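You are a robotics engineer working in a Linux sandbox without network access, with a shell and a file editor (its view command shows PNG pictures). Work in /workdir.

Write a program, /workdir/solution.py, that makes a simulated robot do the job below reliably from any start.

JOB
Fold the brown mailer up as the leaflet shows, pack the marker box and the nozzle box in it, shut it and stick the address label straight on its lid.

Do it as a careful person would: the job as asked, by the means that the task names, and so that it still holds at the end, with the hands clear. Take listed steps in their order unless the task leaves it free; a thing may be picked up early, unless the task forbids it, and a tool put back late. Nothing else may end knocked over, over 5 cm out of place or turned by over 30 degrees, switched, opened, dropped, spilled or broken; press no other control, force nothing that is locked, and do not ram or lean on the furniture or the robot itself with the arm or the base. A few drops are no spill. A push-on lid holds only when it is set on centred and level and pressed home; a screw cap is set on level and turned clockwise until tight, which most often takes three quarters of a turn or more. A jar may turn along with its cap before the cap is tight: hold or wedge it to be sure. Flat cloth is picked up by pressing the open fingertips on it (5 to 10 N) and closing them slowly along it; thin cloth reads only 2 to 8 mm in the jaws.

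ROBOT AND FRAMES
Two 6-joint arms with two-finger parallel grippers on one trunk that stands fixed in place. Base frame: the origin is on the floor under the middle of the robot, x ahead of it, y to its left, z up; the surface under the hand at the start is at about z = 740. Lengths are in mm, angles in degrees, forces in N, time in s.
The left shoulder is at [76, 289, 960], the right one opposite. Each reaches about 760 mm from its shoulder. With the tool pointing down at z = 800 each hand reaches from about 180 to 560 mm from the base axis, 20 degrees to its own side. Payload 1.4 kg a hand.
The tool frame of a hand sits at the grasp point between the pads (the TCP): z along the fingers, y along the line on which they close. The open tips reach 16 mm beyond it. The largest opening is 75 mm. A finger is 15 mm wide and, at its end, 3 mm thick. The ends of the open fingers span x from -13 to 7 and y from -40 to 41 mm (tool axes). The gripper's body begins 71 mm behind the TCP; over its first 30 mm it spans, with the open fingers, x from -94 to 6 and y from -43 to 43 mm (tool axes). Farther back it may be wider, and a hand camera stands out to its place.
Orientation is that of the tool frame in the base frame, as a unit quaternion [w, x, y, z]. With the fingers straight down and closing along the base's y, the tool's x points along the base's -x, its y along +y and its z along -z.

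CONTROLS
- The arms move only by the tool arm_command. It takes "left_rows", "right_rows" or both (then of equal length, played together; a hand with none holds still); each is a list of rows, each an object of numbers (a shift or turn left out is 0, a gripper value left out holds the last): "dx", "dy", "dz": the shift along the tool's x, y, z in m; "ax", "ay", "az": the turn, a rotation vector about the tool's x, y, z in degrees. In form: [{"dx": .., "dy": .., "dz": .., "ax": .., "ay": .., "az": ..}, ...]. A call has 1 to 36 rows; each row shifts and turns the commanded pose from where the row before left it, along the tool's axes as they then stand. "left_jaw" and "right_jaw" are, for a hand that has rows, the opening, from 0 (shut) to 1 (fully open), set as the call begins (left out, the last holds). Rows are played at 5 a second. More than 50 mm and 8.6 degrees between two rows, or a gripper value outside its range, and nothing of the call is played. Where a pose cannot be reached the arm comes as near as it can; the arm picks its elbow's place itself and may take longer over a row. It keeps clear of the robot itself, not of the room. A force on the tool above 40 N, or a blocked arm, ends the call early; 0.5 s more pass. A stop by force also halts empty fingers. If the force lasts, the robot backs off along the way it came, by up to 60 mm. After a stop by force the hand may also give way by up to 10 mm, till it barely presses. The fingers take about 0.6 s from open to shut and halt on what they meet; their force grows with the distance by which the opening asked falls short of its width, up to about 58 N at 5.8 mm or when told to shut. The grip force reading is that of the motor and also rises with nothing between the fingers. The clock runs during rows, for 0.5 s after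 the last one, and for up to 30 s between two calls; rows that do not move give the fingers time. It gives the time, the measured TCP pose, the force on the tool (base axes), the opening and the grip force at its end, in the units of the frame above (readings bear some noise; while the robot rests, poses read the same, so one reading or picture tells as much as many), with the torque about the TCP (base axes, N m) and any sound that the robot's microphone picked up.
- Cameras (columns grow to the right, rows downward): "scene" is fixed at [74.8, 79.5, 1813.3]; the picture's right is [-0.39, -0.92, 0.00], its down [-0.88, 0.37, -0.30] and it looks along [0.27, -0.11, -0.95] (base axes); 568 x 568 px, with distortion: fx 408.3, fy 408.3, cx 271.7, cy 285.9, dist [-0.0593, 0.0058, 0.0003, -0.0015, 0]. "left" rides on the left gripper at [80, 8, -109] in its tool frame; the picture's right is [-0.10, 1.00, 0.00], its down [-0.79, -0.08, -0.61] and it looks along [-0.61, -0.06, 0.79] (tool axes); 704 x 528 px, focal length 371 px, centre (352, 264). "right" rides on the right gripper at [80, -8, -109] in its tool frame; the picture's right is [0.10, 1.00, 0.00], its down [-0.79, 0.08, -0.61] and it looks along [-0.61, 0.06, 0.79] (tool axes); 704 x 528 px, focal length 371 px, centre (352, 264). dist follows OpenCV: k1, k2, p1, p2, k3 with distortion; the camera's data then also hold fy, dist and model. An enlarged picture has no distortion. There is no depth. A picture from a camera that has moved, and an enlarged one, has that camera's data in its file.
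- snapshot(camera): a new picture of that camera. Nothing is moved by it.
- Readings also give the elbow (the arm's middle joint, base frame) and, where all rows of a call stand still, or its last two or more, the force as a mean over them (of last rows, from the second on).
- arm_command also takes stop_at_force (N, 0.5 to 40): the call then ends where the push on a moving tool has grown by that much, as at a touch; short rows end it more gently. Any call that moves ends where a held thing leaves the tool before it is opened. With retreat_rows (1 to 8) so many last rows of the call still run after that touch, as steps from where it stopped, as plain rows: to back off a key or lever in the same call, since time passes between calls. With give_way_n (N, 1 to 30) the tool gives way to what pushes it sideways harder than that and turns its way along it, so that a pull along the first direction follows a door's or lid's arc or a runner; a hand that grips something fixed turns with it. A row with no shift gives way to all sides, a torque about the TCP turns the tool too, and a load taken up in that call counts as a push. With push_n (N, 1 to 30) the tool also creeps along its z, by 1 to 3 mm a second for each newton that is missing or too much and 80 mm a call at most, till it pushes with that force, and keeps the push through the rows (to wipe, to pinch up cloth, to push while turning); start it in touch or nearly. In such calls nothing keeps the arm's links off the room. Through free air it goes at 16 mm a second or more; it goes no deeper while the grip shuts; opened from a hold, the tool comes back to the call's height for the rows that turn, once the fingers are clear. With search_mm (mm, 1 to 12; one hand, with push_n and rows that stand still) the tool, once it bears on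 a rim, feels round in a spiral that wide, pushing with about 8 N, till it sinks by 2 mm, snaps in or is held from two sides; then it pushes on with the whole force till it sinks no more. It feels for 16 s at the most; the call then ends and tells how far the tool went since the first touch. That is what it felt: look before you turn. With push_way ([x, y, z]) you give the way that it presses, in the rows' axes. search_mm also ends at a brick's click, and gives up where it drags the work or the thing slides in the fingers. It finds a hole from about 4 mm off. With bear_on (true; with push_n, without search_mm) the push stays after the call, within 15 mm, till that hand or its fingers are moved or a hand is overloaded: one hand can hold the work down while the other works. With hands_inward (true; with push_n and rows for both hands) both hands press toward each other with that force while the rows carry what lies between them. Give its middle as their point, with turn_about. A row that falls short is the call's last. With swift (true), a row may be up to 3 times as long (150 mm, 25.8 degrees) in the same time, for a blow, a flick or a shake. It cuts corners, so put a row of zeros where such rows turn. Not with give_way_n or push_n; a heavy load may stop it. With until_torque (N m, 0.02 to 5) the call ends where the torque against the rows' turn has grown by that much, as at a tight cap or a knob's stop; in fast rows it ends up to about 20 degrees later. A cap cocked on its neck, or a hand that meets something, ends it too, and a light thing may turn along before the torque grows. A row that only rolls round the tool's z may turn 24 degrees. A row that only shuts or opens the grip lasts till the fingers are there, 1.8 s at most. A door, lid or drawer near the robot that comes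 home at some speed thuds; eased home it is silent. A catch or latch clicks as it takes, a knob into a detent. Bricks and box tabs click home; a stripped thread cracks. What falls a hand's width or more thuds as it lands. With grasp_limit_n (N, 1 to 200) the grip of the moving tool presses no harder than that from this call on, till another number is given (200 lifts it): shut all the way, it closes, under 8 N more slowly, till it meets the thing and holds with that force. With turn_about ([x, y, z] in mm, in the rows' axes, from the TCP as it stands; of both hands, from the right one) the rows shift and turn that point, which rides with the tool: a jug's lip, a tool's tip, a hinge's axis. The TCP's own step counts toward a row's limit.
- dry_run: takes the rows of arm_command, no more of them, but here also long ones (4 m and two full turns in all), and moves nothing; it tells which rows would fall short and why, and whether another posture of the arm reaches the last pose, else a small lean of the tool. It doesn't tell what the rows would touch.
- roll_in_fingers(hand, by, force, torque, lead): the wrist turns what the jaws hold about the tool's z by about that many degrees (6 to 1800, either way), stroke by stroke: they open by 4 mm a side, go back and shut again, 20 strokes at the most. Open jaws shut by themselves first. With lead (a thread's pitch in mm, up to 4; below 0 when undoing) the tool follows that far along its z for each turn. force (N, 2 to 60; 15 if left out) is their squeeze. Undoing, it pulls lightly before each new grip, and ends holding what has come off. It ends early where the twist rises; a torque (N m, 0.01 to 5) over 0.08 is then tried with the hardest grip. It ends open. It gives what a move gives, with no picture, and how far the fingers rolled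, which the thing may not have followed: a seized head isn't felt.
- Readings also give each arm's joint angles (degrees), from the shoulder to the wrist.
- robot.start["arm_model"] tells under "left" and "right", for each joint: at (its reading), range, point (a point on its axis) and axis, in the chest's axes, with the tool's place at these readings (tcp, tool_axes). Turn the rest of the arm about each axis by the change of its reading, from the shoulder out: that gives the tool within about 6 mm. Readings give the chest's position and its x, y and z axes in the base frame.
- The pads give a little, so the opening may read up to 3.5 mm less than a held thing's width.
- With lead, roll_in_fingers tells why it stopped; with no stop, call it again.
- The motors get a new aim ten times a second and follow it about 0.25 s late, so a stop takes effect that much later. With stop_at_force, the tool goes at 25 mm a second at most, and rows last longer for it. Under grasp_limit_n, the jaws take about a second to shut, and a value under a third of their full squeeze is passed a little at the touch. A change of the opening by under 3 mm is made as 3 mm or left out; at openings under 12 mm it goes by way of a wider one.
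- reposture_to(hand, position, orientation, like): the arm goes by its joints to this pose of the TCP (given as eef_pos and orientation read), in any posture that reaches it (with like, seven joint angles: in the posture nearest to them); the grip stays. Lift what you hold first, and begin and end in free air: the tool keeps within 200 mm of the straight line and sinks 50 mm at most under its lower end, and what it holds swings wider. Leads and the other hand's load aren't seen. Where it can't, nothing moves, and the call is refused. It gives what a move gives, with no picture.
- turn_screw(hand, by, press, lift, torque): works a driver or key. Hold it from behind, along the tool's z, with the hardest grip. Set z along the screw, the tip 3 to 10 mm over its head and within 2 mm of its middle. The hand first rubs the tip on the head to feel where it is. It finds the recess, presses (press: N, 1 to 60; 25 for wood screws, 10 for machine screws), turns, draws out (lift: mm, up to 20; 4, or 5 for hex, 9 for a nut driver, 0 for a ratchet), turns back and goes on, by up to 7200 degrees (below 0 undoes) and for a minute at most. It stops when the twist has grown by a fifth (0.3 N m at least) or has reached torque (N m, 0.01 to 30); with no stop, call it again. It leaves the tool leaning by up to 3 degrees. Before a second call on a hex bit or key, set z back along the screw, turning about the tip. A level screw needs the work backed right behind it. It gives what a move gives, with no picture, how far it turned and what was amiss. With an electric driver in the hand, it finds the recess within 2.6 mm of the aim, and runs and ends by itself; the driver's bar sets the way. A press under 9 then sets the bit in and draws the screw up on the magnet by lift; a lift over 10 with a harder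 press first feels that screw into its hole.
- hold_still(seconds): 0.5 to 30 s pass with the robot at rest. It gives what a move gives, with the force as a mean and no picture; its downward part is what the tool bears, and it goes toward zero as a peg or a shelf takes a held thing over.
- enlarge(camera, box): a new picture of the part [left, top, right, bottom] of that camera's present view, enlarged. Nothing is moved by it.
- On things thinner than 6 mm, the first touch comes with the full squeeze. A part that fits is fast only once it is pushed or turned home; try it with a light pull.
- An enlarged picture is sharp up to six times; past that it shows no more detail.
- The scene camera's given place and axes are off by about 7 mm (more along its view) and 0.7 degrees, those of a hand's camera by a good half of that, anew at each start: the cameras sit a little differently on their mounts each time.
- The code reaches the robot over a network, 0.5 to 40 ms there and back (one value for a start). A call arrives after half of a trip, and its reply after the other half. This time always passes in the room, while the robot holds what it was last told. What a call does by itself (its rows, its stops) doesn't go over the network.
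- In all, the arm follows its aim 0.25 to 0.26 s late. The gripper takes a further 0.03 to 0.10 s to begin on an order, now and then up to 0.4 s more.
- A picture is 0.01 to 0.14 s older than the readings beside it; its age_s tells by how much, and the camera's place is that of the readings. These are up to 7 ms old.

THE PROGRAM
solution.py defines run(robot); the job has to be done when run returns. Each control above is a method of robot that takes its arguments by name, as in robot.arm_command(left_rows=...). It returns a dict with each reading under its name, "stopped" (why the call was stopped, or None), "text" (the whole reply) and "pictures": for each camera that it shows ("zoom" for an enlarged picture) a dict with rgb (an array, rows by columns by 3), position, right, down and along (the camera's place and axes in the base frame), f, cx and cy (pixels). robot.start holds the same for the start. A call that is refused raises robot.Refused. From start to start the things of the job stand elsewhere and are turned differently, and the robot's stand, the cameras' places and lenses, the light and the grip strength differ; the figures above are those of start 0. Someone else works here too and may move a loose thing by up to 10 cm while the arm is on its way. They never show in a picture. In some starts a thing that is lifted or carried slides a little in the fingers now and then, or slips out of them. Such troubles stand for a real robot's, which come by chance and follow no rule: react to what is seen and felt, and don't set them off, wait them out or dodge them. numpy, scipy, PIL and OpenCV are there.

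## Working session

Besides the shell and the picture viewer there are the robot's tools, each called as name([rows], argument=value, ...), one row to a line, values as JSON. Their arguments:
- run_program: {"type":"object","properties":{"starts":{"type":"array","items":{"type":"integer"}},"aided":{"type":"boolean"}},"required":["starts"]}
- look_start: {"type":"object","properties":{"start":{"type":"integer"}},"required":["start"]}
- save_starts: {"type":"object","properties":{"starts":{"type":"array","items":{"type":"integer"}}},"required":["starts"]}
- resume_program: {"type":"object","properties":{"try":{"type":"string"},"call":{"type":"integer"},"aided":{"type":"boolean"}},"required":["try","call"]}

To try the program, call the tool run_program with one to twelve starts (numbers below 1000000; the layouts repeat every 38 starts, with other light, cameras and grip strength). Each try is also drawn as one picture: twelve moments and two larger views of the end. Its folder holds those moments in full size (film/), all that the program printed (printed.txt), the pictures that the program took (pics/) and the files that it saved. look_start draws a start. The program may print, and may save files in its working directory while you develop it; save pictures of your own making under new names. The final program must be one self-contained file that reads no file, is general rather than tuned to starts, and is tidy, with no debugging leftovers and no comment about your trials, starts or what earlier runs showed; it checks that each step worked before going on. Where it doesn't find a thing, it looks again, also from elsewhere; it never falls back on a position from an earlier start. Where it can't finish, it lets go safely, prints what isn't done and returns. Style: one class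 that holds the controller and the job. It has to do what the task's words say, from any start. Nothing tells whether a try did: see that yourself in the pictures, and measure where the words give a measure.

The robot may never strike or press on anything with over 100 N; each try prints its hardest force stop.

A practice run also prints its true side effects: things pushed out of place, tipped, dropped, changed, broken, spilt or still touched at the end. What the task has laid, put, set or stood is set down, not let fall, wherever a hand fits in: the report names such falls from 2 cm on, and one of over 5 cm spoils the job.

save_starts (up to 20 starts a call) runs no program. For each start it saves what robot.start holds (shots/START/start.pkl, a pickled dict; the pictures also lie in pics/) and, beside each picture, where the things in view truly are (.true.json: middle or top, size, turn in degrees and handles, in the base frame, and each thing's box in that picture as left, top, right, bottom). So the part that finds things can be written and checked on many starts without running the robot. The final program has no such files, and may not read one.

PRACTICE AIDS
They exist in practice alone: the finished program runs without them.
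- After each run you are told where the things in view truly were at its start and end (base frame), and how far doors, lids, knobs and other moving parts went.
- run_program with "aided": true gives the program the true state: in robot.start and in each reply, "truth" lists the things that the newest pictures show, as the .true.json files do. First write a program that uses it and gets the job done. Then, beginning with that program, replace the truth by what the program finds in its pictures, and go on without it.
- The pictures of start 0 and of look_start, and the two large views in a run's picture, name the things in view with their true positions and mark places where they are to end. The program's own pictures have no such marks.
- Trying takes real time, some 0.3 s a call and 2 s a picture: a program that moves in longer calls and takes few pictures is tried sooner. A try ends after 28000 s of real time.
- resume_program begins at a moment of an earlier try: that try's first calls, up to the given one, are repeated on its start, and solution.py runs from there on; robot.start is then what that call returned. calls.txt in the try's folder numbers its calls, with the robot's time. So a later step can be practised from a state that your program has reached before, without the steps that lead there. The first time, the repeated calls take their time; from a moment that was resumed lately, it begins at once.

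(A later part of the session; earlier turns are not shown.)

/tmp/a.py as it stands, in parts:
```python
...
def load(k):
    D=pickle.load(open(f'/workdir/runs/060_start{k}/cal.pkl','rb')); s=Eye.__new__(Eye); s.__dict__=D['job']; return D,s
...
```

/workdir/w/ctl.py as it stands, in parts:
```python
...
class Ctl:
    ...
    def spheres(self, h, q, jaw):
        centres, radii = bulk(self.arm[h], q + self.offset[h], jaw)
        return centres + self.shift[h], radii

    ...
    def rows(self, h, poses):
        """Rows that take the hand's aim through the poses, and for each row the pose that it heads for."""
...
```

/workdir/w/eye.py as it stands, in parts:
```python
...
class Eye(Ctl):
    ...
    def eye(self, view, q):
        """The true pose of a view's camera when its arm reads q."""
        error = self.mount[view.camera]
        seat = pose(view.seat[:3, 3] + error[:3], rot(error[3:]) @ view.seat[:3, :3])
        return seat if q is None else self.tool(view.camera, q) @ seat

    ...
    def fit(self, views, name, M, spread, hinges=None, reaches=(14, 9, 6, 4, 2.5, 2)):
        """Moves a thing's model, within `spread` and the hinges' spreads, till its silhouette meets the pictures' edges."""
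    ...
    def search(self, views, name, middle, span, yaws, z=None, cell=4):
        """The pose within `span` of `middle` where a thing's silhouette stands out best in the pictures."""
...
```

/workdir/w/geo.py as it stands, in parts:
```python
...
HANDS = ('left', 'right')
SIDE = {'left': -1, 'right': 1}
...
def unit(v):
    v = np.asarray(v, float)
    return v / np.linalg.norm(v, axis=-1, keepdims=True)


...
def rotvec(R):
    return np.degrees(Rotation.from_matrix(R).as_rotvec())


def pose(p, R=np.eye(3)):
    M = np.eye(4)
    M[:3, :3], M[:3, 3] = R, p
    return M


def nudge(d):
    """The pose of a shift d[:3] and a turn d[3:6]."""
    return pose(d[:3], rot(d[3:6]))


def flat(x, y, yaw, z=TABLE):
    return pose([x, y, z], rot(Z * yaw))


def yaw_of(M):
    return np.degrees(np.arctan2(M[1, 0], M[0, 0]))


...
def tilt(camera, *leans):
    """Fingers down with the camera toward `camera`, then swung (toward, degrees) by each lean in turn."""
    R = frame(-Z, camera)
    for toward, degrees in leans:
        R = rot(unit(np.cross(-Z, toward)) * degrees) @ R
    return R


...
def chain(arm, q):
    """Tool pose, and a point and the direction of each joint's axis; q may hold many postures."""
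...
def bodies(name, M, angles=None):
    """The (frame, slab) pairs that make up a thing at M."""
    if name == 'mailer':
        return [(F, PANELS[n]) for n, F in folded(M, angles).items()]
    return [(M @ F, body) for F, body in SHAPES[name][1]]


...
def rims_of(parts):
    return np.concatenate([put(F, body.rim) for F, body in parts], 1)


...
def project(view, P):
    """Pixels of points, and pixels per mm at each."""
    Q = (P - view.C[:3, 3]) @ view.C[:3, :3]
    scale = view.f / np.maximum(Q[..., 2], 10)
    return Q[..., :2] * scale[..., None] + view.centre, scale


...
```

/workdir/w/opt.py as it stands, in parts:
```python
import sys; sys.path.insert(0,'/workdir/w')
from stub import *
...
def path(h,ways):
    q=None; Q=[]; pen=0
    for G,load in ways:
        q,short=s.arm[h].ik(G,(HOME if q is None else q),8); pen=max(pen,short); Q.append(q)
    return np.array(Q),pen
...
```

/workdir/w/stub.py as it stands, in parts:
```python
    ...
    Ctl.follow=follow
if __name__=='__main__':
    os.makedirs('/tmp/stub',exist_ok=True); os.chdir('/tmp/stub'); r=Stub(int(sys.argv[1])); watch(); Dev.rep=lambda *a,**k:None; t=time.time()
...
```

View /tmp/m.png

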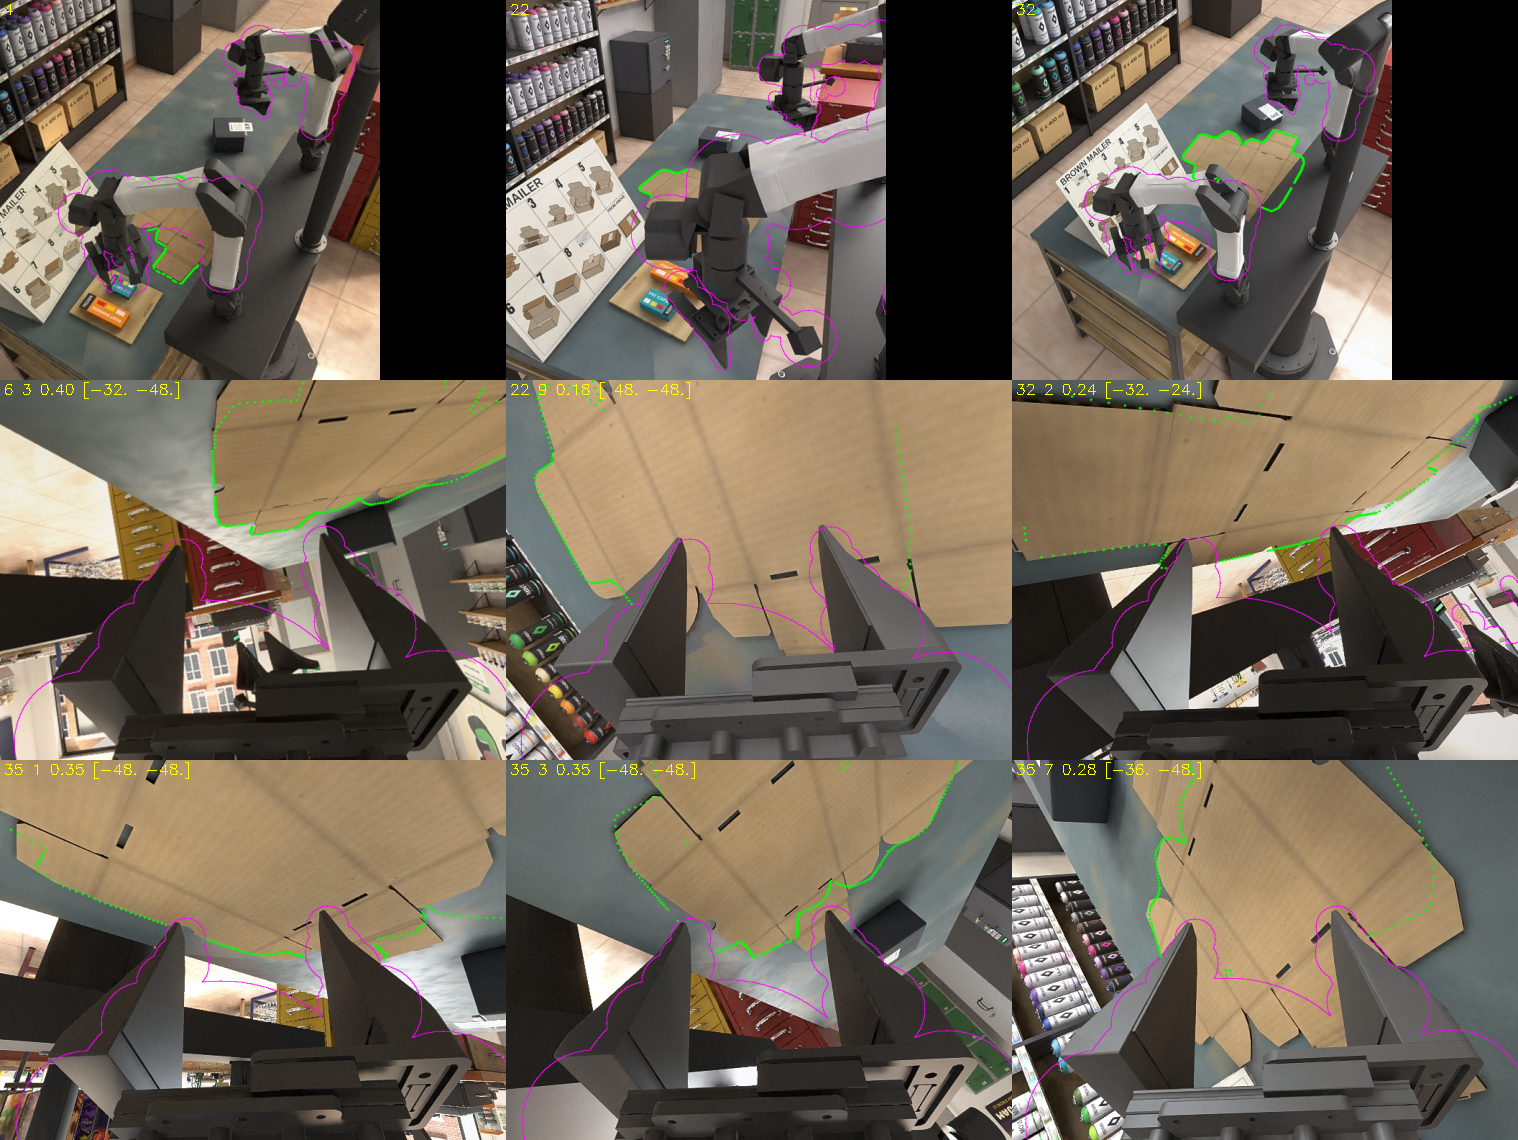

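```bash
cd /workdir; cat > /tmp/cal2.py <<'E'
import sys,pickle,time; sys.path.insert(0,'/workdir/w')
from eye import *
np.set_printoptions(precision=2,suppress=True,linewidth=200)
def tips(s,h,red):
    v=s.lens[h]; out=[]
    for u in project(v,put(v.C@inv(v.seat),[[5.7,-39.5,-1.3],[5.7,39.5,-1.3]]))[0].astype(int):
        patch=cv2.resize(red[u[1]-40:u[1]+50,u[0]-40:u[0]+40].astype('f4'),None,fx=4,fy=4,interpolation=cv2.INTER_CUBIC)
        dark=cv2.morphologyEx((patch<(np.percentile(patch[:80],30)+np.percentile(patch[-100:],15))/2).astype('u1'),cv2.MORPH_OPEN,np.ones((9,9),'u1'))
        _,lab,st,_=cv2.connectedComponentsWithStats(dark); rows,cols=np.nonzero(lab==1+st[1:,4].argmax())
        out.append(u-40.5+np.array([cols[rows<rows.min()+12].mean()+.5,rows.min()])/4)
    return np.array(out)
def calib(s,L,T,M0,back,sag=0):
    sig=np.r_[np.tile([1,1,1,2,2.5,2.5, 1.5,1.5,1.5, 2.3,2.3,2.3,.25,.25,.25],2),[5,5,5,.45,.45,.45],[30,30,10]]
    def setx(x):
        x=x*sig
        for i,h in enumerate(HANDS): s.offset[h],s.shift[h],s.mount[h]=np.split(x[15*i:15*i+15],[6,9])
        s.mount['scene']=x[30:36]; return M0@flat(*x[36:],0)
    W=[np.linalg.inv(np.linalg.cholesky(f.cov/4+(0 if v.q is None else np.diag([.6,.6,.6,.15,.15,.15])**2))) for v,S,f in L]
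    def errs(M):
        E=[inv(s.eye(v,None if v.q is None else v.q-back*v.way)@S)@M for v,S,f in L]
        return [np.r_[e[:3,3],rotvec(e[:3,:3])] for e in E]
    def res(x):
        M=setx(x); r=[x]+[w@e for w,e in zip(W,errs(M))]
        for h in T:
            v=SimpleNamespace(**vars(s.lens[h])); v.C=s.eye(v,None); r.append((project(v,np.array([[5.7,-39.5,-1.3],[5.7,39.5,-1.3]]))[0]-T[h]).ravel()/.8)
        return np.concatenate(r)
    o=least_squares(res,np.zeros(39),loss='soft_l1',f_scale=2,max_nfev=25); M=setx(o.x); return M,o,np.array(errs(M))
for k in (4,6,19,22,32,35):
    D=pickle.load(open(f'/workdir/runs/060_start{k}/cal.pkl','rb')); s=Eye.__new__(Eye); s.__dict__=D['job']; M0=s.M; L=[]; t=time.time(); V=D['scene']+D['views']
    T={h:tips(s,h,np.max([v.rgb[...,0] for v in D['views'] if v.camera==h],0)) for h in HANDS}
    for v in V:
        G,sc=s.search([v],'mailer',M0[:3,3],50,yaw_of(M0)+np.arange(-8,9,4))
        f=s.fit([v],'mailer',G,[30,30,20,4,4,4],reaches=(24,16,10,6,4,2.5,2,2))
        if f.share>.7: L.append((v,inv(v.C)@f.M,f))
    M,o,E=calib(s,L,T,M0,np.zeros(6)); L=[]
    for v in V:
        v.C=s.eye(v,v.q); f=s.fit([v],'mailer',M,[10,10,10,2,2,2],reaches=(8,5,3,2,2))
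        if f.share>.6: L.append((v,inv(v.C)@f.M,f))
    print(k,len(L),'%.1fs'%(time.time()-t))
    for back in ([0]*6,[.26,0,0,0,0,0],[.26,0,.25,.25,0,0],[.26,.2,.25,.25,.25,.25]):
        M,o,E=calib(s,L,T,M0,np.array(back)); print('  cost %.0f'%o.cost,'rms',np.sqrt((E[1:]**2).mean(0)),'M',(M-M0)[:2,3],'%.2f'%(yaw_of(M)-yaw_of(M0)),'tips',o.fun[-8:].round(1))
    for h in HANDS: print('    ',h,s.offset[h],s.shift[h],s.mount[h])
    print('     scene',s.mount['scene'])
    pickle.dump((s,L,T,M0),open(f'/tmp/L{k}.pkl','wb'))
E
python /tmp/cal2.py
```

```text
4 21 5.5s
  cost 127 rms [1.19 1.2  1.36 0.54 0.34 0.28] M [ 5.47 -1.48] -0.36 tips [-0.1  0.5  1.1 -0.9 -1.1 -0.8 -0.3 -0.1]
  cost 152 rms [1.17 1.47 1.4  0.55 0.39 0.33] M [ 6.44 -1.43] -0.39 tips [-0.1 -0.   0.6 -1.4 -1.3 -0.6 -0.1 -0. ]
  cost 187 rms [1.78 1.64 1.58 0.55 0.44 0.33] M [ 5.5  -1.42] -0.31 tips [-0.4 -0.4  0.3 -1.8 -0.4 -0.6 -0.4 -0.2]
  cost 171 rms [1.89 1.61 1.32 0.51 0.38 0.37] M [ 8.11 -1.9 ] -0.10 tips [-1.6  0.7  1.3 -0.7 -1.9 -0.2  0.3  0.5]
     left [ 0.05 -0.09  0.69 -2.22  1.73  4.21] [-1.05 -0.91  1.06] [ 2.28 -0.66 -7.27  0.03 -0.31 -0.15]
     right [-0.23  0.86 -0.39 -1.41  1.67 -2.8 ] [0.37 1.46 0.55] [-0.93 -1.03  2.49 -0.31 -0.03 -0.11]
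     scene [ 8.86 -5.64 -6.9   0.09  0.11  0.07]
6 21 6.0s
  cost 114 rms [1.31 1.27 1.44 0.37 0.26 0.18] M [-2.81  2.69] -0.53 tips [-1.8  0.4  1.5  0.1  0.   1.   2.8  0.5]
  cost 111 rms [1.31 1.08 1.43 0.36 0.31 0.24] M [-1.93  2.36] -0.48 tips [-0.3 -1.  -0.5 -0.9  0.6  0.3  1.9 -0.2]
  cost 152 rms [1.6  1.09 1.79 0.38 0.37 0.25] M [-3.59  3.21] -0.39 tips [ 0.3 -1.  -0.9 -0.7  1.4 -0.   1.5 -0.7]
  cost 131 rms [1.4  1.21 1.4  0.47 0.34 0.19] M [-3.23  2.97] -0.40 tips [-0.5  0.2  0.5  0.1  0.5  1.   2.3  0.5]
     left [ 0.19  0.44  0.29  0.85  1.26 -1.88] [ 0.47 -0.53 -0.39] [-0.3   0.88  1.49 -0.06 -0.12 -0.  ]
     right [-0.54  0.09  0.24  0.3  -0.98  2.92] [-0.04  1.07 -0.36] [ 5.41  4.17 -2.22 -0.13  0.17  0.19]
     scene [ -5.15  -6.49 -13.88   0.02  -0.23   0.13]
19 21 5.9s
  cost 99 rms [1.18 1.12 1.17 0.33 0.3  0.15] M [-0.85 -5.83] -0.62 tips [-0.3  0.1  1.1  1.1 -0.5  1.   2.5  0.8]
  cost 105 rms [1.1  1.24 1.03 0.35 0.32 0.24] M [-0.22 -6.09] -0.64 tips [ 0.2 -1.   0.1  0.3  0.5  0.3  1.  -0.2]
  cost 130 rms [1.29 1.36 1.38 0.33 0.38 0.25] M [-1.12 -6.07] -0.63 tips [ 0.1 -1.4 -0.1  0.   0.5 -0.   0.6 -0.5]
  cost 108 rms [1.18 1.12 1.21 0.39 0.36 0.24] M [ 0.37 -6.36] -0.73 tips [-0.3 -0.3  0.9  0.7 -0.1  1.1  2.1  0.6]
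     left [ 0.66  0.65 -0.41 -0.9   0.91  2.66] [-0.95 -0.76 -0.01] [-2.37 -3.01  0.83 -0.13 -0.32  0.3 ]
     right [-1.33  0.01  0.17  1.45  0.13  1.66] [ 0.95  0.44 -1.65] [ 3.84  0.88 -3.74 -0.38  0.34  0.14]
     scene [-0.08  3.69 -9.6   0.03 -0.11 -0.56]
22 21 6.2s
  cost 208 rms [1.92 2.65 1.5  0.4  0.24 0.2 ] M [-19.34 -10.41] -0.57 tips [-0.5  1.3  2.6  0.7 -1.8  2.5  2.1  0.9]
  cost 183 rms [1.53 2.58 1.4  0.41 0.24 0.24] M [-17.67 -10.77] -0.69 tips [ 0.7  0.   0.4 -0.4 -0.8  1.7  1.5  0.2]
  cost 232 rms [1.9  2.79 1.81 0.43 0.31 0.25] M [-18.59 -11.48] -0.86 tips [ 0.5  0.3  0.1 -0.1 -0.2  1.1  0.8 -0.4]
  cost 215 rms [1.95 2.78 1.42 0.47 0.3  0.22] M [-18.07 -11.94] -0.65 tips [-0.7  1.2  1.4  0.7 -1.   2.4  1.9  0.7]
     left [ 0.62  1.   -0.4   2.72  0.08  2.81] [-0.81 -0.08 -1.63] [-3.94  3.   -2.55 -0.6  -0.12 -0.05]
     right [-1.05  0.17  0.61  4.38  1.75 -3.29] [ 1.22  0.68 -1.63] [-1.54 -4.3  -4.66  0.05 -0.02 -0.01]
     scene [-3.55 -7.89  0.82  0.04 -0.15 -1.18]
32 21 5.1s
  cost 143 rms [1.33 1.41 0.99 0.33 0.43 0.31] M [1.4  3.75] 1.16 tips [ 1.2  1.  -1.2 -0.2 -0.4 -0.4 -0.8  0.2]
  cost 120 rms [1.27 1.35 0.97 0.32 0.42 0.21] M [2.58 3.57] 1.08 tips [ 1.5  0.3 -0.3 -1.4 -0.5 -0.5 -1.   0.1]
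  cost 145 rms [1.63 1.39 1.2  0.33 0.42 0.2 ] M [1.91 3.91] 1.10 tips [ 2.5  0.1 -0.5 -1.7 -0.2 -0.6 -1.  -0.2]
  cost 165 rms [1.49 1.48 1.13 0.47 0.41 0.26] M [2.02 1.44] 0.96 tips [ 0.9  0.9 -0.3 -0.8 -0.6 -0.2 -0.4  0.4]
     left [-0.63  1.5  -0.03  0.53  0.91  0.  ] [-0.04  0.72  2.37] [-5.53  2.89  1.42  0.07  0.06 -0.21]
     right [ 0.04 -0.54  1.28 -2.65 -0.81 -0.69] [ 0.02 -0.55  1.41] [-5.04  1.23  3.39  0.43 -0.54 -0.13]
     scene [ 0.2  -1.87 -0.57  0.37 -0.33 -0.23]
35 21 6.1s
  cost 113 rms [1.51 0.91 1.01 0.32 0.27 0.19] M [-7.56  7.61] 0.78 tips [-0.5  1.4  1.6  0.9 -1.3  1.   1.3  0.4]
  cost 111 rms [1.25 1.01 0.9  0.32 0.3  0.28] M [-7.05  7.19] 0.78 tips [-0.5  0.2  0.2  0.3 -0.2  0.5  0.6 -0.4]
  cost 139 rms [1.13 1.09 1.29 0.36 0.28 0.28] M [-8.62  6.46] 0.78 tips [-1.   0.2  0.   0.3  0.5  0.1  0.6 -1. ]
  cost 124 rms [1.09 1.1  1.18 0.39 0.29 0.26] M [-7.04  6.3 ] 0.70 tips [-1.9  1.1  0.7  1.2 -0.2  1.   1.2 -0. ]
     left [ 0.63  0.2   0.39  2.1   4.17 -0.25] [ 0.64 -2.98 -1.62] [-3.14  1.63  1.    0.2   0.12 -0.12]
     right [ 0.03 -0.01  0.33  0.89 -1.42 -4.71] [ 0.21  3.76 -2.28] [-5.66 -0.78  2.01  0.04 -0.66 -0.  ]
     scene [-20.74  -2.86  -4.86  -0.07  -0.73   0.22]
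```

```bash
cd /workdir; cat > /tmp/cal3.py <<'E'
import sys,pickle,time; sys.path.insert(0,'/workdir/w')
from eye import *
np.set_printoptions(precision=2,suppress=True,linewidth=200)
KS=(4,6,19,22,32,35); DD={k:pickle.load(open(f'/tmp/L{k}.pkl','rb')) for k in KS}
def feats(arm,q,way):
    M,P,A=chain(arm,q); hand=put(M,[-40,0,-135]); fore=(P[2]+P[3])/2; up=(P[1]+P[2])/2
    tq=lambda j,c:A[j]@np.cross(c-P[j],-Z)/1000
    F={}
    e=np.eye(6)
    for j in range(6): F[f'back{j+1}']=e[j]*way[j]
    F['g2']=e[1]*(1.5*tq(1,hand)+1.3*tq(1,fore)+1.2*tq(1,up))*9.8; F['g3']=e[2]*(1.5*tq(2,hand)+1.3*tq(2,fore))*9.8
    F['g4']=e[3]*1.2*9.8*tq(3,hand); F['g5']=e[4]*9.8*tq(4,hand); F['g6']=e[5]*9.8*.1*tq(5,put(M,[85,0,-133]))
    F['s4']=e[3]*np.tanh(tq(3,hand)/.01); F['s5']=e[4]*np.tanh(tq(4,hand)/.01); F['s6']=e[5]*np.tanh(tq(5,put(M,[85,0,-133]))/.01)
    return F
# linearised model about current estimate
def build(k):
    s,L,T,M0=DD[k]; s.offset={h:s.offset[h] for h in HANDS}; rows=[]
    for v,S,f in L:
        if v.q is None: continue
        h=v.camera
        def err(dq=np.zeros(6),dm=np.zeros(6),db=np.zeros(6),dM=np.zeros(3)):
            seat=pose(v.seat[:3,3]+dm[:3],rot(dm[3:])@v.seat[:3,:3]); base=pose([76,-SIDE[h]*289,900])
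            e=inv(base@nudge(db)@inv(base)@fk(s.arm[h],v.q+s.offset[h]+dq)@seat@S)@M0@flat(*dM,0); return np.r_[e[:3,3],rotvec(e[:3,:3])]
        e0=err(); d=lambda n,m:np.array([(err(**{n:x*.01})-e0)/.01 for x in np.eye(m)]).T
        Jq=d('dq',6); W=np.linalg.inv(np.linalg.cholesky(f.cov/4+np.diag([.6,.6,.6,.15,.15,.15])**2))
        rows.append(dict(h=h,e=e0-Jq@s.offset[h],Jq=Jq,Jm=d('dm',6),Jb=d('db',6),JM=d('dM',3),W=W,F=feats(s.arm[h],v.q,v.way),q=v.q,met=f.met))
    return rows
R={k:build(k) for k in KS}
def solve(shared,own=(),sM=(.4,.4,.3),sb=(1.5,1.5,1.5,.01,.01,.01),show=False):
    nS=len(shared); per=2*(18+len(own))+3; A=[];b=[];prior=[3.]*nS; raw=[]
    for i,k in enumerate(KS):
        prior+=([1,1,1,2,2.5,2.5,3,3,3,.3,.3,.3,*sb]+[o[1] for o in own])*2+list(sM)
        for r in R[k]:
            J=np.zeros((6,nS+per*len(KS))); o=nS+per*i+HANDS.index(r['h'])*(18+len(own))
            J[:,:nS]=np.array([r['Jq']@r['F'][n] for n in shared]).T.reshape(6,nS); J[:,o:o+18]=np.c_[r['Jq'],r['Jm'],r['Jb']]
            for j,(fn,_) in enumerate(own): J[:,o+18+j]=r['Jq']@fn(r)
            J[:,nS+per*(i+1)-3:nS+per*(i+1)]=r['JM']; A.append(r['W']@J); b.append(-r['W']@r['e']); raw.append((J,r['e']))
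    A=np.concatenate(A); b=np.concatenate(b); prior=np.array(prior); w=np.ones(len(b))
    for _ in range(6):
        H=A.T@(A*w[:,None])+np.diag(prior**-2.); x=np.linalg.solve(H,A.T@(w*b)); e=A@x-b; w=1/np.sqrt(1+(e/2)**2)
    ev=np.sum(8*(np.sqrt(1+(e/2)**2)-1))+np.sum((x/prior)**2)+np.linalg.slogdet(H)[1]+2*np.log(prior).sum()
    E=np.array([J@x+e0 for J,e0 in raw])
    print('evid %.0f'%ev,'mad',1.48*np.median(abs(E),0),dict(zip(shared,x[:nS].round(3).tolist())))
    if show:
        for i,k in enumerate(KS): y=x[nS+per*i:nS+per*(i+1)]; print(k,y[:per//2-1],'\n  ',y[per//2-1:])
    return E
if __name__=='__main__':
  solve([]); solve(['back1']); solve([f'back{j}' for j in range(1,7)]); solve(['back1','g2','g3','g4','g5','g6']); solve(list(R[4][0]['F']))
  S=['back1','back4','back5','back6','g2','g3','g4','g5','s4','s5','s6']
  solve(S,sb=(3,3,3,.4,.4,.4)); solve(S,sM=(20,20,3))
  e=np.eye(6); solve(S,[(lambda r,j=j:e[j]*(r['q'][j]-HOME[j])/100,1.) for j in range(6)]); solve(S,[(lambda r,j=j:r['F'][f'back{j+1}'],.15) for j in range(6)])
E
python /tmp/cal3.py
```

```text
evid 2420 mad [1.24 1.19 1.11 0.31 0.26 0.19] {}
evid 2298 mad [1.08 0.95 1.17 0.35 0.27 0.2 ] {'back1': -0.123}
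evid 2263 mad [1.07 1.03 0.98 0.36 0.28 0.17] {'back1': -0.13, 'back2': -0.086, 'back3': -0.014, 'back4': -0.034, 'back5': -0.032, 'back6': -0.091}
evid 2193 mad [1.15 0.94 1.26 0.34 0.27 0.18] {'back1': -0.115, 'g2': 0.014, 'g3': 0.045, 'g4': 0.517, 'g5': -0.024, 'g6': 0.006}
evid 2157 mad [1.14 0.81 1.19 0.33 0.28 0.17] {'back1': -0.137, 'back2': -0.097, 'back3': -0.023, 'back4': -0.006, 'back5': -0.097, 'back6': -0.105, 'g2': 0.031, 'g3': 0.016, 'g4': 0.347, 'g5': -1.28, 'g6': -0.209, 's4': 0.121, 's5': 0.194, 's6': -0.0}
evid 1759 mad [0.81 0.68 0.84 0.18 0.17 0.13] {'back1': -0.157, 'back4': -0.027, 'back5': -0.077, 'back6': -0.024, 'g2': 0.023, 'g3': 0.026, 'g4': 0.244, 'g5': -0.317, 's4': 0.122, 's5': 0.129, 's6': 0.013}
evid 2034 mad [1.26 0.78 1.39 0.32 0.25 0.16] {'back1': -0.138, 'back4': -0.028, 'back5': -0.096, 'back6': -0.116, 'g2': 0.018, 'g3': 0.04, 'g4': 0.254, 'g5': -1.14, 's4': 0.136, 's5': 0.186, 's6': -0.004}
evid 2200 mad [1.01 0.72 1.14 0.29 0.25 0.2 ] {'back1': -0.129, 'back4': -0.033, 'back5': -0.098, 'back6': -0.109, 'g2': -0.014, 'g3': -0.001, 'g4': 0.589, 'g5': -1.305, 's4': 0.129, 's5': 0.13, 's6': -0.021}
evid 2138 mad [1.05 0.69 1.3  0.29 0.27 0.17] {'back1': -0.113, 'back4': -0.023, 'back5': -0.065, 'back6': -0.114, 'g2': 0.033, 'g3': 0.039, 'g4': 0.323, 'g5': -0.971, 's4': 0.108, 's5': 0.137, 's6': 0.001}
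```

```bash
cd /workdir; cat > /tmp/cal4.py <<'E'
import sys; sys.path.insert(0,'/tmp')
from cal3 import *
S=['back1','back4','back5','back6','g2','g3','g4','g5','s4','s5','s6']; e=np.eye(6)
for sb in ((1.5,1.5,1.5,.6,.6,.01),(3,3,3,.6,.6,.01),(5,5,3,.6,.6,.01),(5,5,5,1,1,.01),(5,5,5,.01,.01,.01)): print(sb,end=' '); solve(S,sb=sb)
sb=(4,4,3,.6,.6,.01)
solve(S,sb=sb,show=True)
solve([],sb=sb); solve(['back1'],sb=sb); solve(['back1','g2','g3','g4'],sb=sb); solve(['back1','g2','g3','g4','s4','s5','back5'],sb=sb)
solve(list(R[4][0]['F']),sb=sb)
solve(S,[(lambda r,j=j:e[j]*(r['q'][j]-HOME[j])/100,.3) for j in range(6)],sb=sb); solve(S,[(lambda r,j=j:r['F'][f'back{j+1}'],.07) for j in range(6)],sb=sb)
solve(S,sb=sb,sM=(20,20,3))
E
python /tmp/cal4.py | cut -c1-260
```

```text
(1.5, 1.5, 1.5, 0.6, 0.6, 0.01) evid 1891 mad [0.82 0.7  0.97 0.17 0.19 0.15] {'back1': -0.159, 'back4': -0.021, 'back5': -0.079, 'back6': -0.014, 'g2': 0.012, 'g3': 0.025, 'g4': 0.291, 'g5': -0.219, 's4': 0.112, 's5': 0.127, 's6': 0.01}
(3, 3, 3, 0.6, 0.6, 0.01) evid 1742 mad [0.78 0.67 0.81 0.17 0.18 0.12] {'back1': -0.159, 'back4': -0.026, 'back5': -0.076, 'back6': -0.017, 'g2': 0.024, 'g3': 0.026, 'g4': 0.259, 'g5': -0.086, 's4': 0.121, 's5': 0.122, 's6': 0.016}
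(5, 5, 3, 0.6, 0.6, 0.01) evid 1706 mad [0.77 0.65 0.85 0.17 0.18 0.12] {'back1': -0.158, 'back4': -0.027, 'back5': -0.074, 'back6': -0.019, 'g2': 0.027, 'g3': 0.027, 'g4': 0.246, 'g5': -0.033, 's4': 0.124, 's5': 0.122, 's6': 0.018}
(5, 5, 5, 1, 1, 0.01) evid 1708 mad [0.76 0.6  0.86 0.17 0.17 0.13] {'back1': -0.159, 'back4': -0.028, 'back5': -0.073, 'back6': -0.016, 'g2': 0.032, 'g3': 0.024, 'g4': 0.261, 'g5': 0.138, 's4': 0.123, 's5': 0.119, 's6': 0.022}
(5, 5, 5, 0.01, 0.01, 0.01) evid 2011 mad [1.25 0.78 1.3  0.29 0.25 0.18] {'back1': -0.14, 'back4': -0.03, 'back5': -0.102, 'back6': -0.111, 'g2': 0.029, 'g3': 0.035, 'g4': 0.249, 'g5': -1.26, 's4': 0.136, 's5': 0.186, 's6': 0.002}
evid 1716 mad [0.78 0.66 0.82 0.18 0.17 0.13] {'back1': -0.158, 'back4': -0.027, 'back5': -0.074, 'back6': -0.018, 'g2': 0.026, 'g3': 0.027, 'g4': 0.25, 'g5': -0.05, 's4': 0.123, 's5': 0.122, 's6': 0.017}
4 [ 0.23  0.    0.32 -1.9   1.31  4.47  2.43 -0.41 -6.18  0.07 -0.28 -0.05 -7.23  1.28  0.41  0.18 -0.86 -0.  ] 
   [ 0.69  0.53  0.12 -1.49  1.37 -1.98 -0.94 -0.57  3.02 -0.27 -0.08 -0.02 -2.14  1.66  0.45 -0.2  -0.98  0.    0.02  0.1  -0.13]
6 [ 0.02  0.88 -0.4   0.91  0.93 -1.85 -1.08  1.28  2.46 -0.11 -0.07 -0.    1.69 -3.53 -1.53 -0.12 -0.82  0.  ] 
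   [-0.25  0.39 -0.26  0.66 -1.1   3.1   4.88  2.99 -1.22 -0.24  0.18 -0.03  2.56 -3.14 -3.37 -0.25 -0.97 -0.   -0.05 -0.06 -0.19]
19 [ 0.39  0.82 -0.8  -0.43  0.74  2.79 -2.55 -3.44  1.32 -0.14 -0.27  0.03 -2.86  2.53 -3.37 -0.08 -1.02 -0.  ] 
   [-0.38  0.04  0.08  1.26 -0.2   2.02  3.65  0.21 -1.82 -0.43  0.34  0.02  5.02  0.24 -1.74 -0.3  -0.74 -0.    0.03 -0.   -0.06]
22 [-0.43  0.75 -0.21  2.5  -0.76  3.18 -3.59  3.13 -1.61 -0.51 -0.11 -0.12 10.23  4.15 -3.48  0.37 -1.29  0.  ] 
   [ 0.18  0.84 -0.27  4.93  1.66 -3.41 -1.41 -3.83 -2.62  0.07 -0.06  0.04 19.14  3.05 -4.91  0.01 -1.15  0.    0.12 -0.28  0.49]
32 [ 0.1   0.87  0.22  0.63  0.27  0.39 -5.25  3.41  2.18  0.18 -0.06 -0.09  6.54  0.3   0.67  0.3  -0.98 -0.  ] 
   [-0.24  0.16  0.96 -2.31 -1.04 -0.59 -6.38  1.33  3.12  0.32 -0.3  -0.03 -3.58 -1.14 -0.81 -0.15 -1.25 -0.   -0.01 -0.03  0.38]
35 [ 1.05 -0.17 -0.09  2.54  4.04 -0.49 -2.79  2.11  2.76  0.33  0.15 -0.04  9.99 -5.83 -2.79 -0.04 -0.16 -0.  ] 
   [-0.36  0.07 -0.13  1.18 -1.55 -4.47 -5.76 -0.84  4.63 -0.04 -0.7  -0.04  3.74  0.3  -3.36 -0.18 -0.86 -0.   -0.06 -0.14  0.16]
evid 1924 mad [1.19 0.82 1.   0.2  0.2  0.17] {}
evid 1761 mad [0.84 0.74 0.96 0.19 0.19 0.15] {'back1': -0.139}
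evid 1719 mad [0.93 0.69 1.   0.2  0.18 0.16] {'back1': -0.132, 'g2': 0.019, 'g3': 0.031, 'g4': 0.369}
evid 1686 mad [0.76 0.66 0.83 0.18 0.18 0.13] {'back1': -0.161, 'g2': 0.024, 'g3': 0.024, 'g4': 0.302, 's4': 0.109, 's5': 0.113, 'back5': -0.077}
evid 1704 mad [0.74 0.59 0.85 0.17 0.18 0.12] {'back1': -0.155, 'back2': -0.084, 'back3': -0.017, 'back4': -0.01, 'back5': -0.073, 'back6': -0.023, 'g2': 0.042, 'g3': 0.007, 'g4': 0.274, 'g5': -0.136, 'g6': 0.007, 's4': 0.124, 's5': 0.13, 's6': 0.011}
evid 1771 mad [0.71 0.62 0.79 0.16 0.2  0.14] {'back1': -0.152, 'back4': -0.028, 'back5': -0.074, 'back6': 0.001, 'g2': 0.011, 'g3': 0.014, 'g4': 0.314, 'g5': -0.091, 's4': 0.123, 's5': 0.112, 's6': 0.008}
evid 1723 mad [0.7  0.54 0.77 0.16 0.19 0.13] {'back1': -0.15, 'back4': -0.015, 'back5': -0.069, 'back6': -0.022, 'g2': 0.037, 'g3': 0.016, 'g4': 0.251, 'g5': -0.122, 's4': 0.123, 's5': 0.118, 's6': 0.01}
evid 1725 mad [0.75 0.63 0.86 0.17 0.18 0.13] {'back1': -0.157, 'back4': -0.028, 'back5': -0.072, 'back6': -0.019, 'g2': 0.029, 'g3': 0.029, 'g4': 0.238, 'g5': -0.012, 's4': 0.125, 's5': 0.124, 's6': 0.018}
```

```bash
cd /workdir; cat > /tmp/cal5.py <<'E'
import sys; sys.path.insert(0,'/tmp')
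from cal3 import *
for k in KS:
    s,L,T,M0=DD[k]; v,S_,f=L[0]; G=inv(M0)@v.seat@S_; print(k,'scene sees',G[:3,3],rotvec(G[:3,:3]),np.sqrt(np.diag(f.cov))[3:5]/2)
# generic: each link frame gets a 6-dof error; twist in world at current posture
def link_jac(k,r,M0,s):
    arm=s.arm[r['h']]; a=np.radians(r['q']-arm.zero)[:,None,None]; Mj=np.eye(4)+np.sin(a)*arm.twists+(1-np.cos(a))*(arm.twists@arm.twists); F=np.eye(4); out=[]
    a0=np.radians(np.array([0,0,90,0,90,0])-arm.zero)[:,None,None]; M0j=np.eye(4)+np.sin(a0)*arm.twists+(1-np.cos(a0))*(arm.twists@arm.twists); F0=np.eye(4)
    for j in range(6):
        G=F@pose(arm.points[j],F0[:3,:3].T); J=np.zeros((6,6)); G=inv(M0)@G
        J[:3,:3]=G[:3,:3]; J[3:,3:]=G[:3,:3]; J[:3,3:]=np.radians(np.cross(G[:3,:3].T,-G[:3,3]).T); out.append(-J); F=F@Mj[j]; F0=F0@M0j[j]
    return out
for k in KS:
    for r in R[k]: r['L']=link_jac(k,r,DD[k][3],DD[k][0])
def solve2(blocks,show=None):
    cols={}; prior=[]; rows=[]
    for k in KS:
        for r in R[k]:
            parts=[]
            for name,scope,fn,sg in blocks:
                key=(name,{'all':0,'start':k,'arm':(k,r['h']),'side':r['h']}[scope])
                if key not in cols: cols[key]=slice(len(prior),len(prior)+len(sg)); prior+=list(sg)
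                parts.append((cols[key],fn(r)))
            rows.append((parts,r))
    raw=np.zeros((len(rows),6,len(prior)))
    for J,(parts,r) in zip(raw,rows):
        for c,j in parts: J[:,c]=j
    W=np.array([r['W'] for _,r in rows]); e0=np.array([r['e'] for _,r in rows]); A=(W@raw).reshape(-1,len(prior)); b=-(W@e0[...,None]).ravel(); prior=np.array(prior); w=np.ones(len(b))
    for _ in range(6):
        H=A.T@(A*w[:,None])+np.diag(prior**-2.); x=np.linalg.solve(H,A.T@(w*b)); e=A@x-b; w=1/np.sqrt(1+(e/2)**2)
    ev=np.sum(8*(np.sqrt(1+(e/2)**2)-1))+np.sum((x/prior)**2)+np.linalg.slogdet(H)[1]+2*np.log(prior).sum()
    print([b[0]+':'+b[1] for b in blocks[4:]],'evid %.0f'%ev,'mad',1.48*np.median(abs(raw@x+e0),0))
    for key,c in cols.items():
        if show and key[0] in show: print('     ',key,x[c])
S=['back1','back2','back5','g2','g3','g4','s4','s5']
B=[('q','arm',lambda r:r['Jq'],[1,1,1,2,2.5,2.5]),('m','arm',lambda r:r['Jm'],[3,3,3,.3,.3,.3]),('M','start',lambda r:r['JM'],[.4,.4,.3]),('S','all',lambda r:np.array([r['Jq']@r['F'][n] for n in S]).T,[.3]*len(S))]
lk=lambda j,scope,a,b:(f'L{j}',scope,lambda r:r['L'][j],[a]*3+[b]*3)
if __name__=='__main__':
  solve2(B+[lk(0,'arm',4,.6)]); solve2(B+[lk(0,'start',4,.6)],['L0']); solve2(B+[lk(0,'all',4,.6)],['L0','S'])
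  solve2(B+[lk(j,'all',4,.6) for j in range(6)],[f'L{j}' for j in range(6)])
  solve2(B+[lk(0,'all',4,.6),('b','arm',lambda r:r['L'][0],[4]*3+[.2]*3)],['b'])
  for a,b in ((1,.1),(2,.1),(1,.2)): solve2(B+[lk(0,'all',4,.6),('b','start',lambda r:r['L'][0],[4]*3+[.1]*3)]+[(f'l{j}','arm',lambda r,j=j:r['L'][j],[a]*3+[b]*3) for j in range(6)])
E
python /tmp/cal5.py | cut -c1-200
```

```text
4 scene sees [-2.64 -0.15  9.4 ] [ 0.45  0.28 -0.06] [0.42 0.44]
6 scene sees [-8.06 -5.91 14.31] [-0.29 -0.08 -0.56] [0.1  0.12]
19 scene sees [ 8.75 -0.81  9.24] [-0.19 -0.13 -0.13] [0.15 0.17]
22 scene sees [-1.56  2.46 -0.11] [-0.43 -0.46  0.1 ] [0.46 0.33]
32 scene sees [ 2.3  -2.09  4.88] [-0.42 -0.62  1.11] [0.17 0.33]
35 scene sees [-9.08 -4.85  2.58] [-1.19 -0.    0.45] [0.16 0.21]
['L0:arm'] evid 1628 mad [0.75 0.62 0.82 0.17 0.18 0.12]
['L0:start'] evid 1622 mad [0.75 0.71 0.82 0.19 0.18 0.13]
      ('L0', 4) [-5.43  3.11  0.02 -0.01 -0.99  0.  ]
      ('L0', 6) [ 2.23 -2.56 -3.34 -0.27 -1.04 -0.04]
      ('L0', 19) [ 0.46  5.92 -3.17 -0.15 -0.95 -0.38]
      ('L0', 22) [16.92  8.93 -5.91  0.06 -1.36 -0.11]
      ('L0', 32) [-2.45 -3.6  -0.07 -0.15 -1.24  0.24]
      ('L0', 35) [ 8.13 -7.08 -4.18 -0.35 -0.6  -0.08]
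['L0:all'] evid 2258 mad [1.13 0.82 1.06 0.27 0.21 0.15]
      ('S', 0) [-0.16 -0.04 -0.05  0.04  0.    0.43  0.06  0.16]
      ('L0', 0) [ 2.77  0.31 -2.89 -0.17 -1.03 -0.02]
['L0:all', 'L1:all', 'L2:all', 'L3:all', 'L4:all', 'L5:all'] evid 2305 mad [1.   0.81 1.03 0.28 0.2  0.15]
      ('L0', 0) [ 2.97  0.39  0.1  -0.19 -1.03 -0.01]
      ('L1', 0) [-1.83  0.05  0.1   0.01  0.3  -0.01]
      ('L2', 0) [ 2.63  0.01 -1.08  0.03  0.04  0.01]
      ('L3', 0) [ 1.09  0.06  0.54 -0.    0.06 -0.02]
      ('L4', 0) [ 0.12 -0.    0.05  0.03  0.07 -0.1 ]
      ('L5', 0) [ 1.44 -0.66  0.04 -0.53 -0.03 -0.09]
['L0:all', 'b:arm'] evid 1574 mad [0.77 0.6  0.75 0.15 0.18 0.13]
      ('b', (4, 'left')) [-10.54   1.05   2.18   0.09   0.04   0.  ]
      ('b', (4, 'right')) [-6.06  1.54  2.95  0.03  0.03  0.04]
      ('b', (6, 'left')) [-1.15 -2.5   0.8  -0.05  0.    0.  ]
      ('b', (6, 'right')) [-0.97 -2.92 -1.64 -0.08 -0.07 -0.  ]
      ('b', (19, 'left')) [-6.16  2.07 -1.81 -0.09 -0.04 -0.01]
      ('b', (19, 'right')) [ 1.45  0.57 -0.03 -0.05  0.07  0.  ]
      ('b', (22, 'left')) [ 7.44  4.36 -2.16  0.11 -0.2   0.02]
      ('b', (22, 'right')) [15.44  3.72 -3.09  0.12 -0.18  0.03]
      ('b', (32, 'left')) [ 3.82  0.01  3.22  0.08 -0.14 -0.02]
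      ('b', (32, 'right')) [-7.33 -0.92  1.36  0.01 -0.17 -0.01]
      ('b', (35, 'left')) [ 7.24 -6.7  -2.77 -0.17  0.54 -0.04]
      ('b', (35, 'right')) [ 0.33  0.15 -1.91 -0.02  0.01 -0.01]
['L0:all', 'b:start', 'l0:arm', 'l1:arm', 'l2:arm', 'l3:arm', 'l4:arm', 'l5:arm'] evid 1601 mad [0.57 0.52 0.66 0.16 0.19 0.12]
['L0:all', 'b:start', 'l0:arm', 'l1:arm', 'l2:arm', 'l3:arm', 'l4:arm', 'l5:arm'] evid 1625 mad [0.52 0.51 0.7  0.15 0.18 0.13]
['L0:all', 'b:start', 'l0:arm', 'l1:arm', 'l2:arm', 'l3:arm', 'l4:arm', 'l5:arm'] evid 1644 mad [0.55 0.53 0.67 0.15 0.17 0.13]
```

```bash
cd /workdir; cat > /tmp/cal6.py <<'E'
import sys; sys.path.insert(0,'/tmp')
from cal5 import *
for k in KS:
    G=inv(DD[k][3])@pose([0,0,900]); J=np.zeros((6,6)); J[:3,:3]=G[:3,:3]; J[3:,3:]=G[:3,:3]; J[:3,3:]=np.radians(np.cross(G[:3,:3].T,-G[:3,3]).T)
    for r in R[k]: r['T']=-J
Tk=('T','start',lambda r:r['T'],[8,8,4,.5,1,1])
solve2(B+[Tk],['T','S']); solve2(B+[Tk,('b','arm',lambda r:r['L'][0],[1.5]*3+[.1]*3)])
solve2(B+[Tk,('sl','arm',lambda r:r['Jq']*(r['q']-HOME)/100,[.2]*6)])
solve2(B+[Tk,('k','arm',lambda r:np.array([r['Jq']@r['F'][n] for n in ('back1','back2','back5','s4','s5')]).T,[.07]*5)])
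solve2(B+[Tk]+[lk(j,'all',1.5,.2) for j in range(6)],[f'L{j}' for j in range(6)])
for S2 in (['back1'],['back1','g2','g3','g4'],['back1','back2','back5','s4','s5'],['back1','g2','g4','s4','s5']):
    print(S2,end=''); solve2(B[:3]+[('S','all',lambda r:np.array([r['Jq']@r['F'][n] for n in S2]).T,[.3]*len(S2)),Tk],['S'])
E
python /tmp/cal6.py | tail -n +7 | cut -c1-200
```

```text
['T:start'] evid 1585 mad [0.79 0.67 0.82 0.19 0.19 0.13]
      ('S', 0) [-0.16 -0.07 -0.06  0.05  0.02  0.27  0.13  0.15]
      ('T', 4) [-5.02  0.72 -1.03 -0.05 -1.01  0.56]
      ('T', 6) [ 2.15 -4.33 -4.92 -0.2  -1.03  0.19]
      ('T', 19) [ 0.81  0.53 -4.28 -0.17 -0.98  0.79]
      ('T', 22) [16.72  6.42 -7.21  0.08 -1.38  0.43]
      ('T', 32) [ 2.3   1.81 -1.69 -0.07 -1.29 -1.26]
      ('T', 35) [ 9.03 -2.39 -5.2  -0.35 -0.65 -0.73]
['T:start', 'b:arm'] evid 1569 mad [0.77 0.54 0.76 0.16 0.18 0.13]
['T:start', 'sl:arm'] evid 1616 mad [0.73 0.67 0.72 0.18 0.2  0.11]
['T:start', 'k:arm'] evid 1614 mad [0.67 0.63 0.76 0.19 0.19 0.13]
['T:start', 'L0:all', 'L1:all', 'L2:all', 'L3:all', 'L4:all', 'L5:all'] evid 1588 mad [0.72 0.56 0.71 0.2  0.19 0.14]
      ('L0', 0) [ 0.8   0.04 -0.76 -0.12 -0.22 -0.05]
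      ('L1', 0) [ 0.72  0.02 -0.76 -0.03  0.15 -0.05]
      ('L2', 0) [ 1.22  0.02 -1.76  0.06  0.05  0.03]
      ('L3', 0) [-0.57  0.02  0.02 -0.01  0.07 -0.02]
      ('L4', 0) [-1.06  0.02 -0.2  -0.02  0.08  0.03]
      ('L5', 0) [ 0.06  0.16 -0.2  -0.07 -0.05  0.02]
['back1']['T:start'] evid 1746 mad [0.77 0.77 0.99 0.23 0.2  0.15]
      ('S', 0) [-0.14]
['back1', 'g2', 'g3', 'g4']['T:start'] evid 1701 mad [0.88 0.67 1.   0.22 0.18 0.14]
      ('S', 0) [-0.13  0.02  0.03  0.33]
['back1', 'back2', 'back5', 's4', 's5']['T:start'] evid 1620 mad [0.73 0.75 0.84 0.21 0.19 0.12]
      ('S', 0) [-0.17 -0.04 -0.07  0.17  0.12]
['back1', 'g2', 'g4', 's4', 's5']['T:start'] evid 1613 mad [0.72 0.71 0.89 0.2  0.21 0.13]
      ('S', 0) [-0.15  0.03  0.32  0.12  0.22]
```

```bash
cd /workdir
cat > /tmp/park.py <<'E'
import sys; sys.path.insert(0,'/workdir/w')
from eye import *
from dev import *
class R: pass
for k in range(38):
    r=R(); r.start=pickle.load(open(f'/workdir/shots/{k}/start.pkl','rb')); s=Eye(r); P=rims_of(bodies('mailer',flat(400,-30,-90),s.angles))[0,::12]; eye=s.lens['scene'].C[:3,3]; out=[]
    for h in HANDS:
        g=SIDE[h]; res=[]
        for x,y in [(290,400),(230,450),(170,480),(110,520),(230,330),(230,230),(230,150),(330,520)]:
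            q=s.solve(h,pose([x,-g*y,940],tilt(-unit([x-76,-g*(y-289),0]))))
            if q is None: res.append(-1); continue
            C,Rr=s.spheres(h,q,75); d=np.linalg.norm(np.cross((C-eye)[:,None],unit(P-eye)),axis=-1)-1.2*Rr[:,None]-4; res.append(int(100*(d.min(0)>0).mean()))
        out.append(res)
    if min(out[0][0],out[1][0])<90: print(k,eye.round(),out)
E
python /tmp/park.py
```

```text
4 [-123.  829. 1856.] [[32, 53, 71, 91, 23, 40, 64, 63], [100, 100, 100, 100, 100, 100, 100, 100]]
6 [ 294.  662. 1491.] [[39, 95, 100, 100, 50, 76, 87, 87], [100, 100, 100, 100, 100, 100, 100, 100]]
7 [ 320.  678. 1533.] [[58, 100, 100, 100, 64, 79, 91, 97], [100, 100, 100, 100, 100, 100, 100, 100]]
9 [  40.  642. 1884.] [[86, 100, 100, 100, 69, 46, 64, 98], [100, 100, 100, 100, 100, 100, 100, 100]]
10 [ -96. 1202. 2114.] [[36, 56, 79, 100, 26, 54, 73, 51], [100, 100, 100, 100, 100, 100, 100, 100]]
14 [ 123.  744. 1386.] [[39, 10, 18, 95, 27, 64, 86, 24], [100, 100, 100, 100, 100, 100, 100, 100]]
16 [  91.  767. 1508.] [[14, 6, 56, 100, 20, 63, 82, 6], [100, 100, 100, 100, 100, 100, 100, 100]]
18 [-233. 1162. 2181.] [[40, 57, 68, 91, 31, 43, 68, 62], [100, 100, 100, 100, 100, 100, 100, 100]]
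22 [ 261.  698. 1404.] [[8, 56, 100, 100, 39, 81, 92, 10], [100, 100, 100, 100, 100, 100, 100, 100]]
23 [ 177.  599. 1678.] [[83, 100, 100, 100, 65, 41, 75, 100], [100, 100, 100, 100, 100, 100, 100, 100]]
26 [ 104. -521. 1634.] [[100, 100, 100, 100, 100, 100, 100, 100], [75, 96, 100, 100, 53, 40, 74, 93]]
31 [-324. 1129. 1996.] [[19, 23, 35, 56, 8, 47, 64, 35], [100, 100, 100, 100, 100, 100, 100, 100]]
32 [-264.  901. 2095.] [[51, 63, 72, 80, 45, 39, 54, 73], [100, 100, 100, 100, 100, 100, 100, 100]]
37 [-297. 1116. 1990.] [[21, 26, 39, 57, 6, 47, 65, 40], [100, 100, 100, 100, 100, 100, 100, 100]]
```

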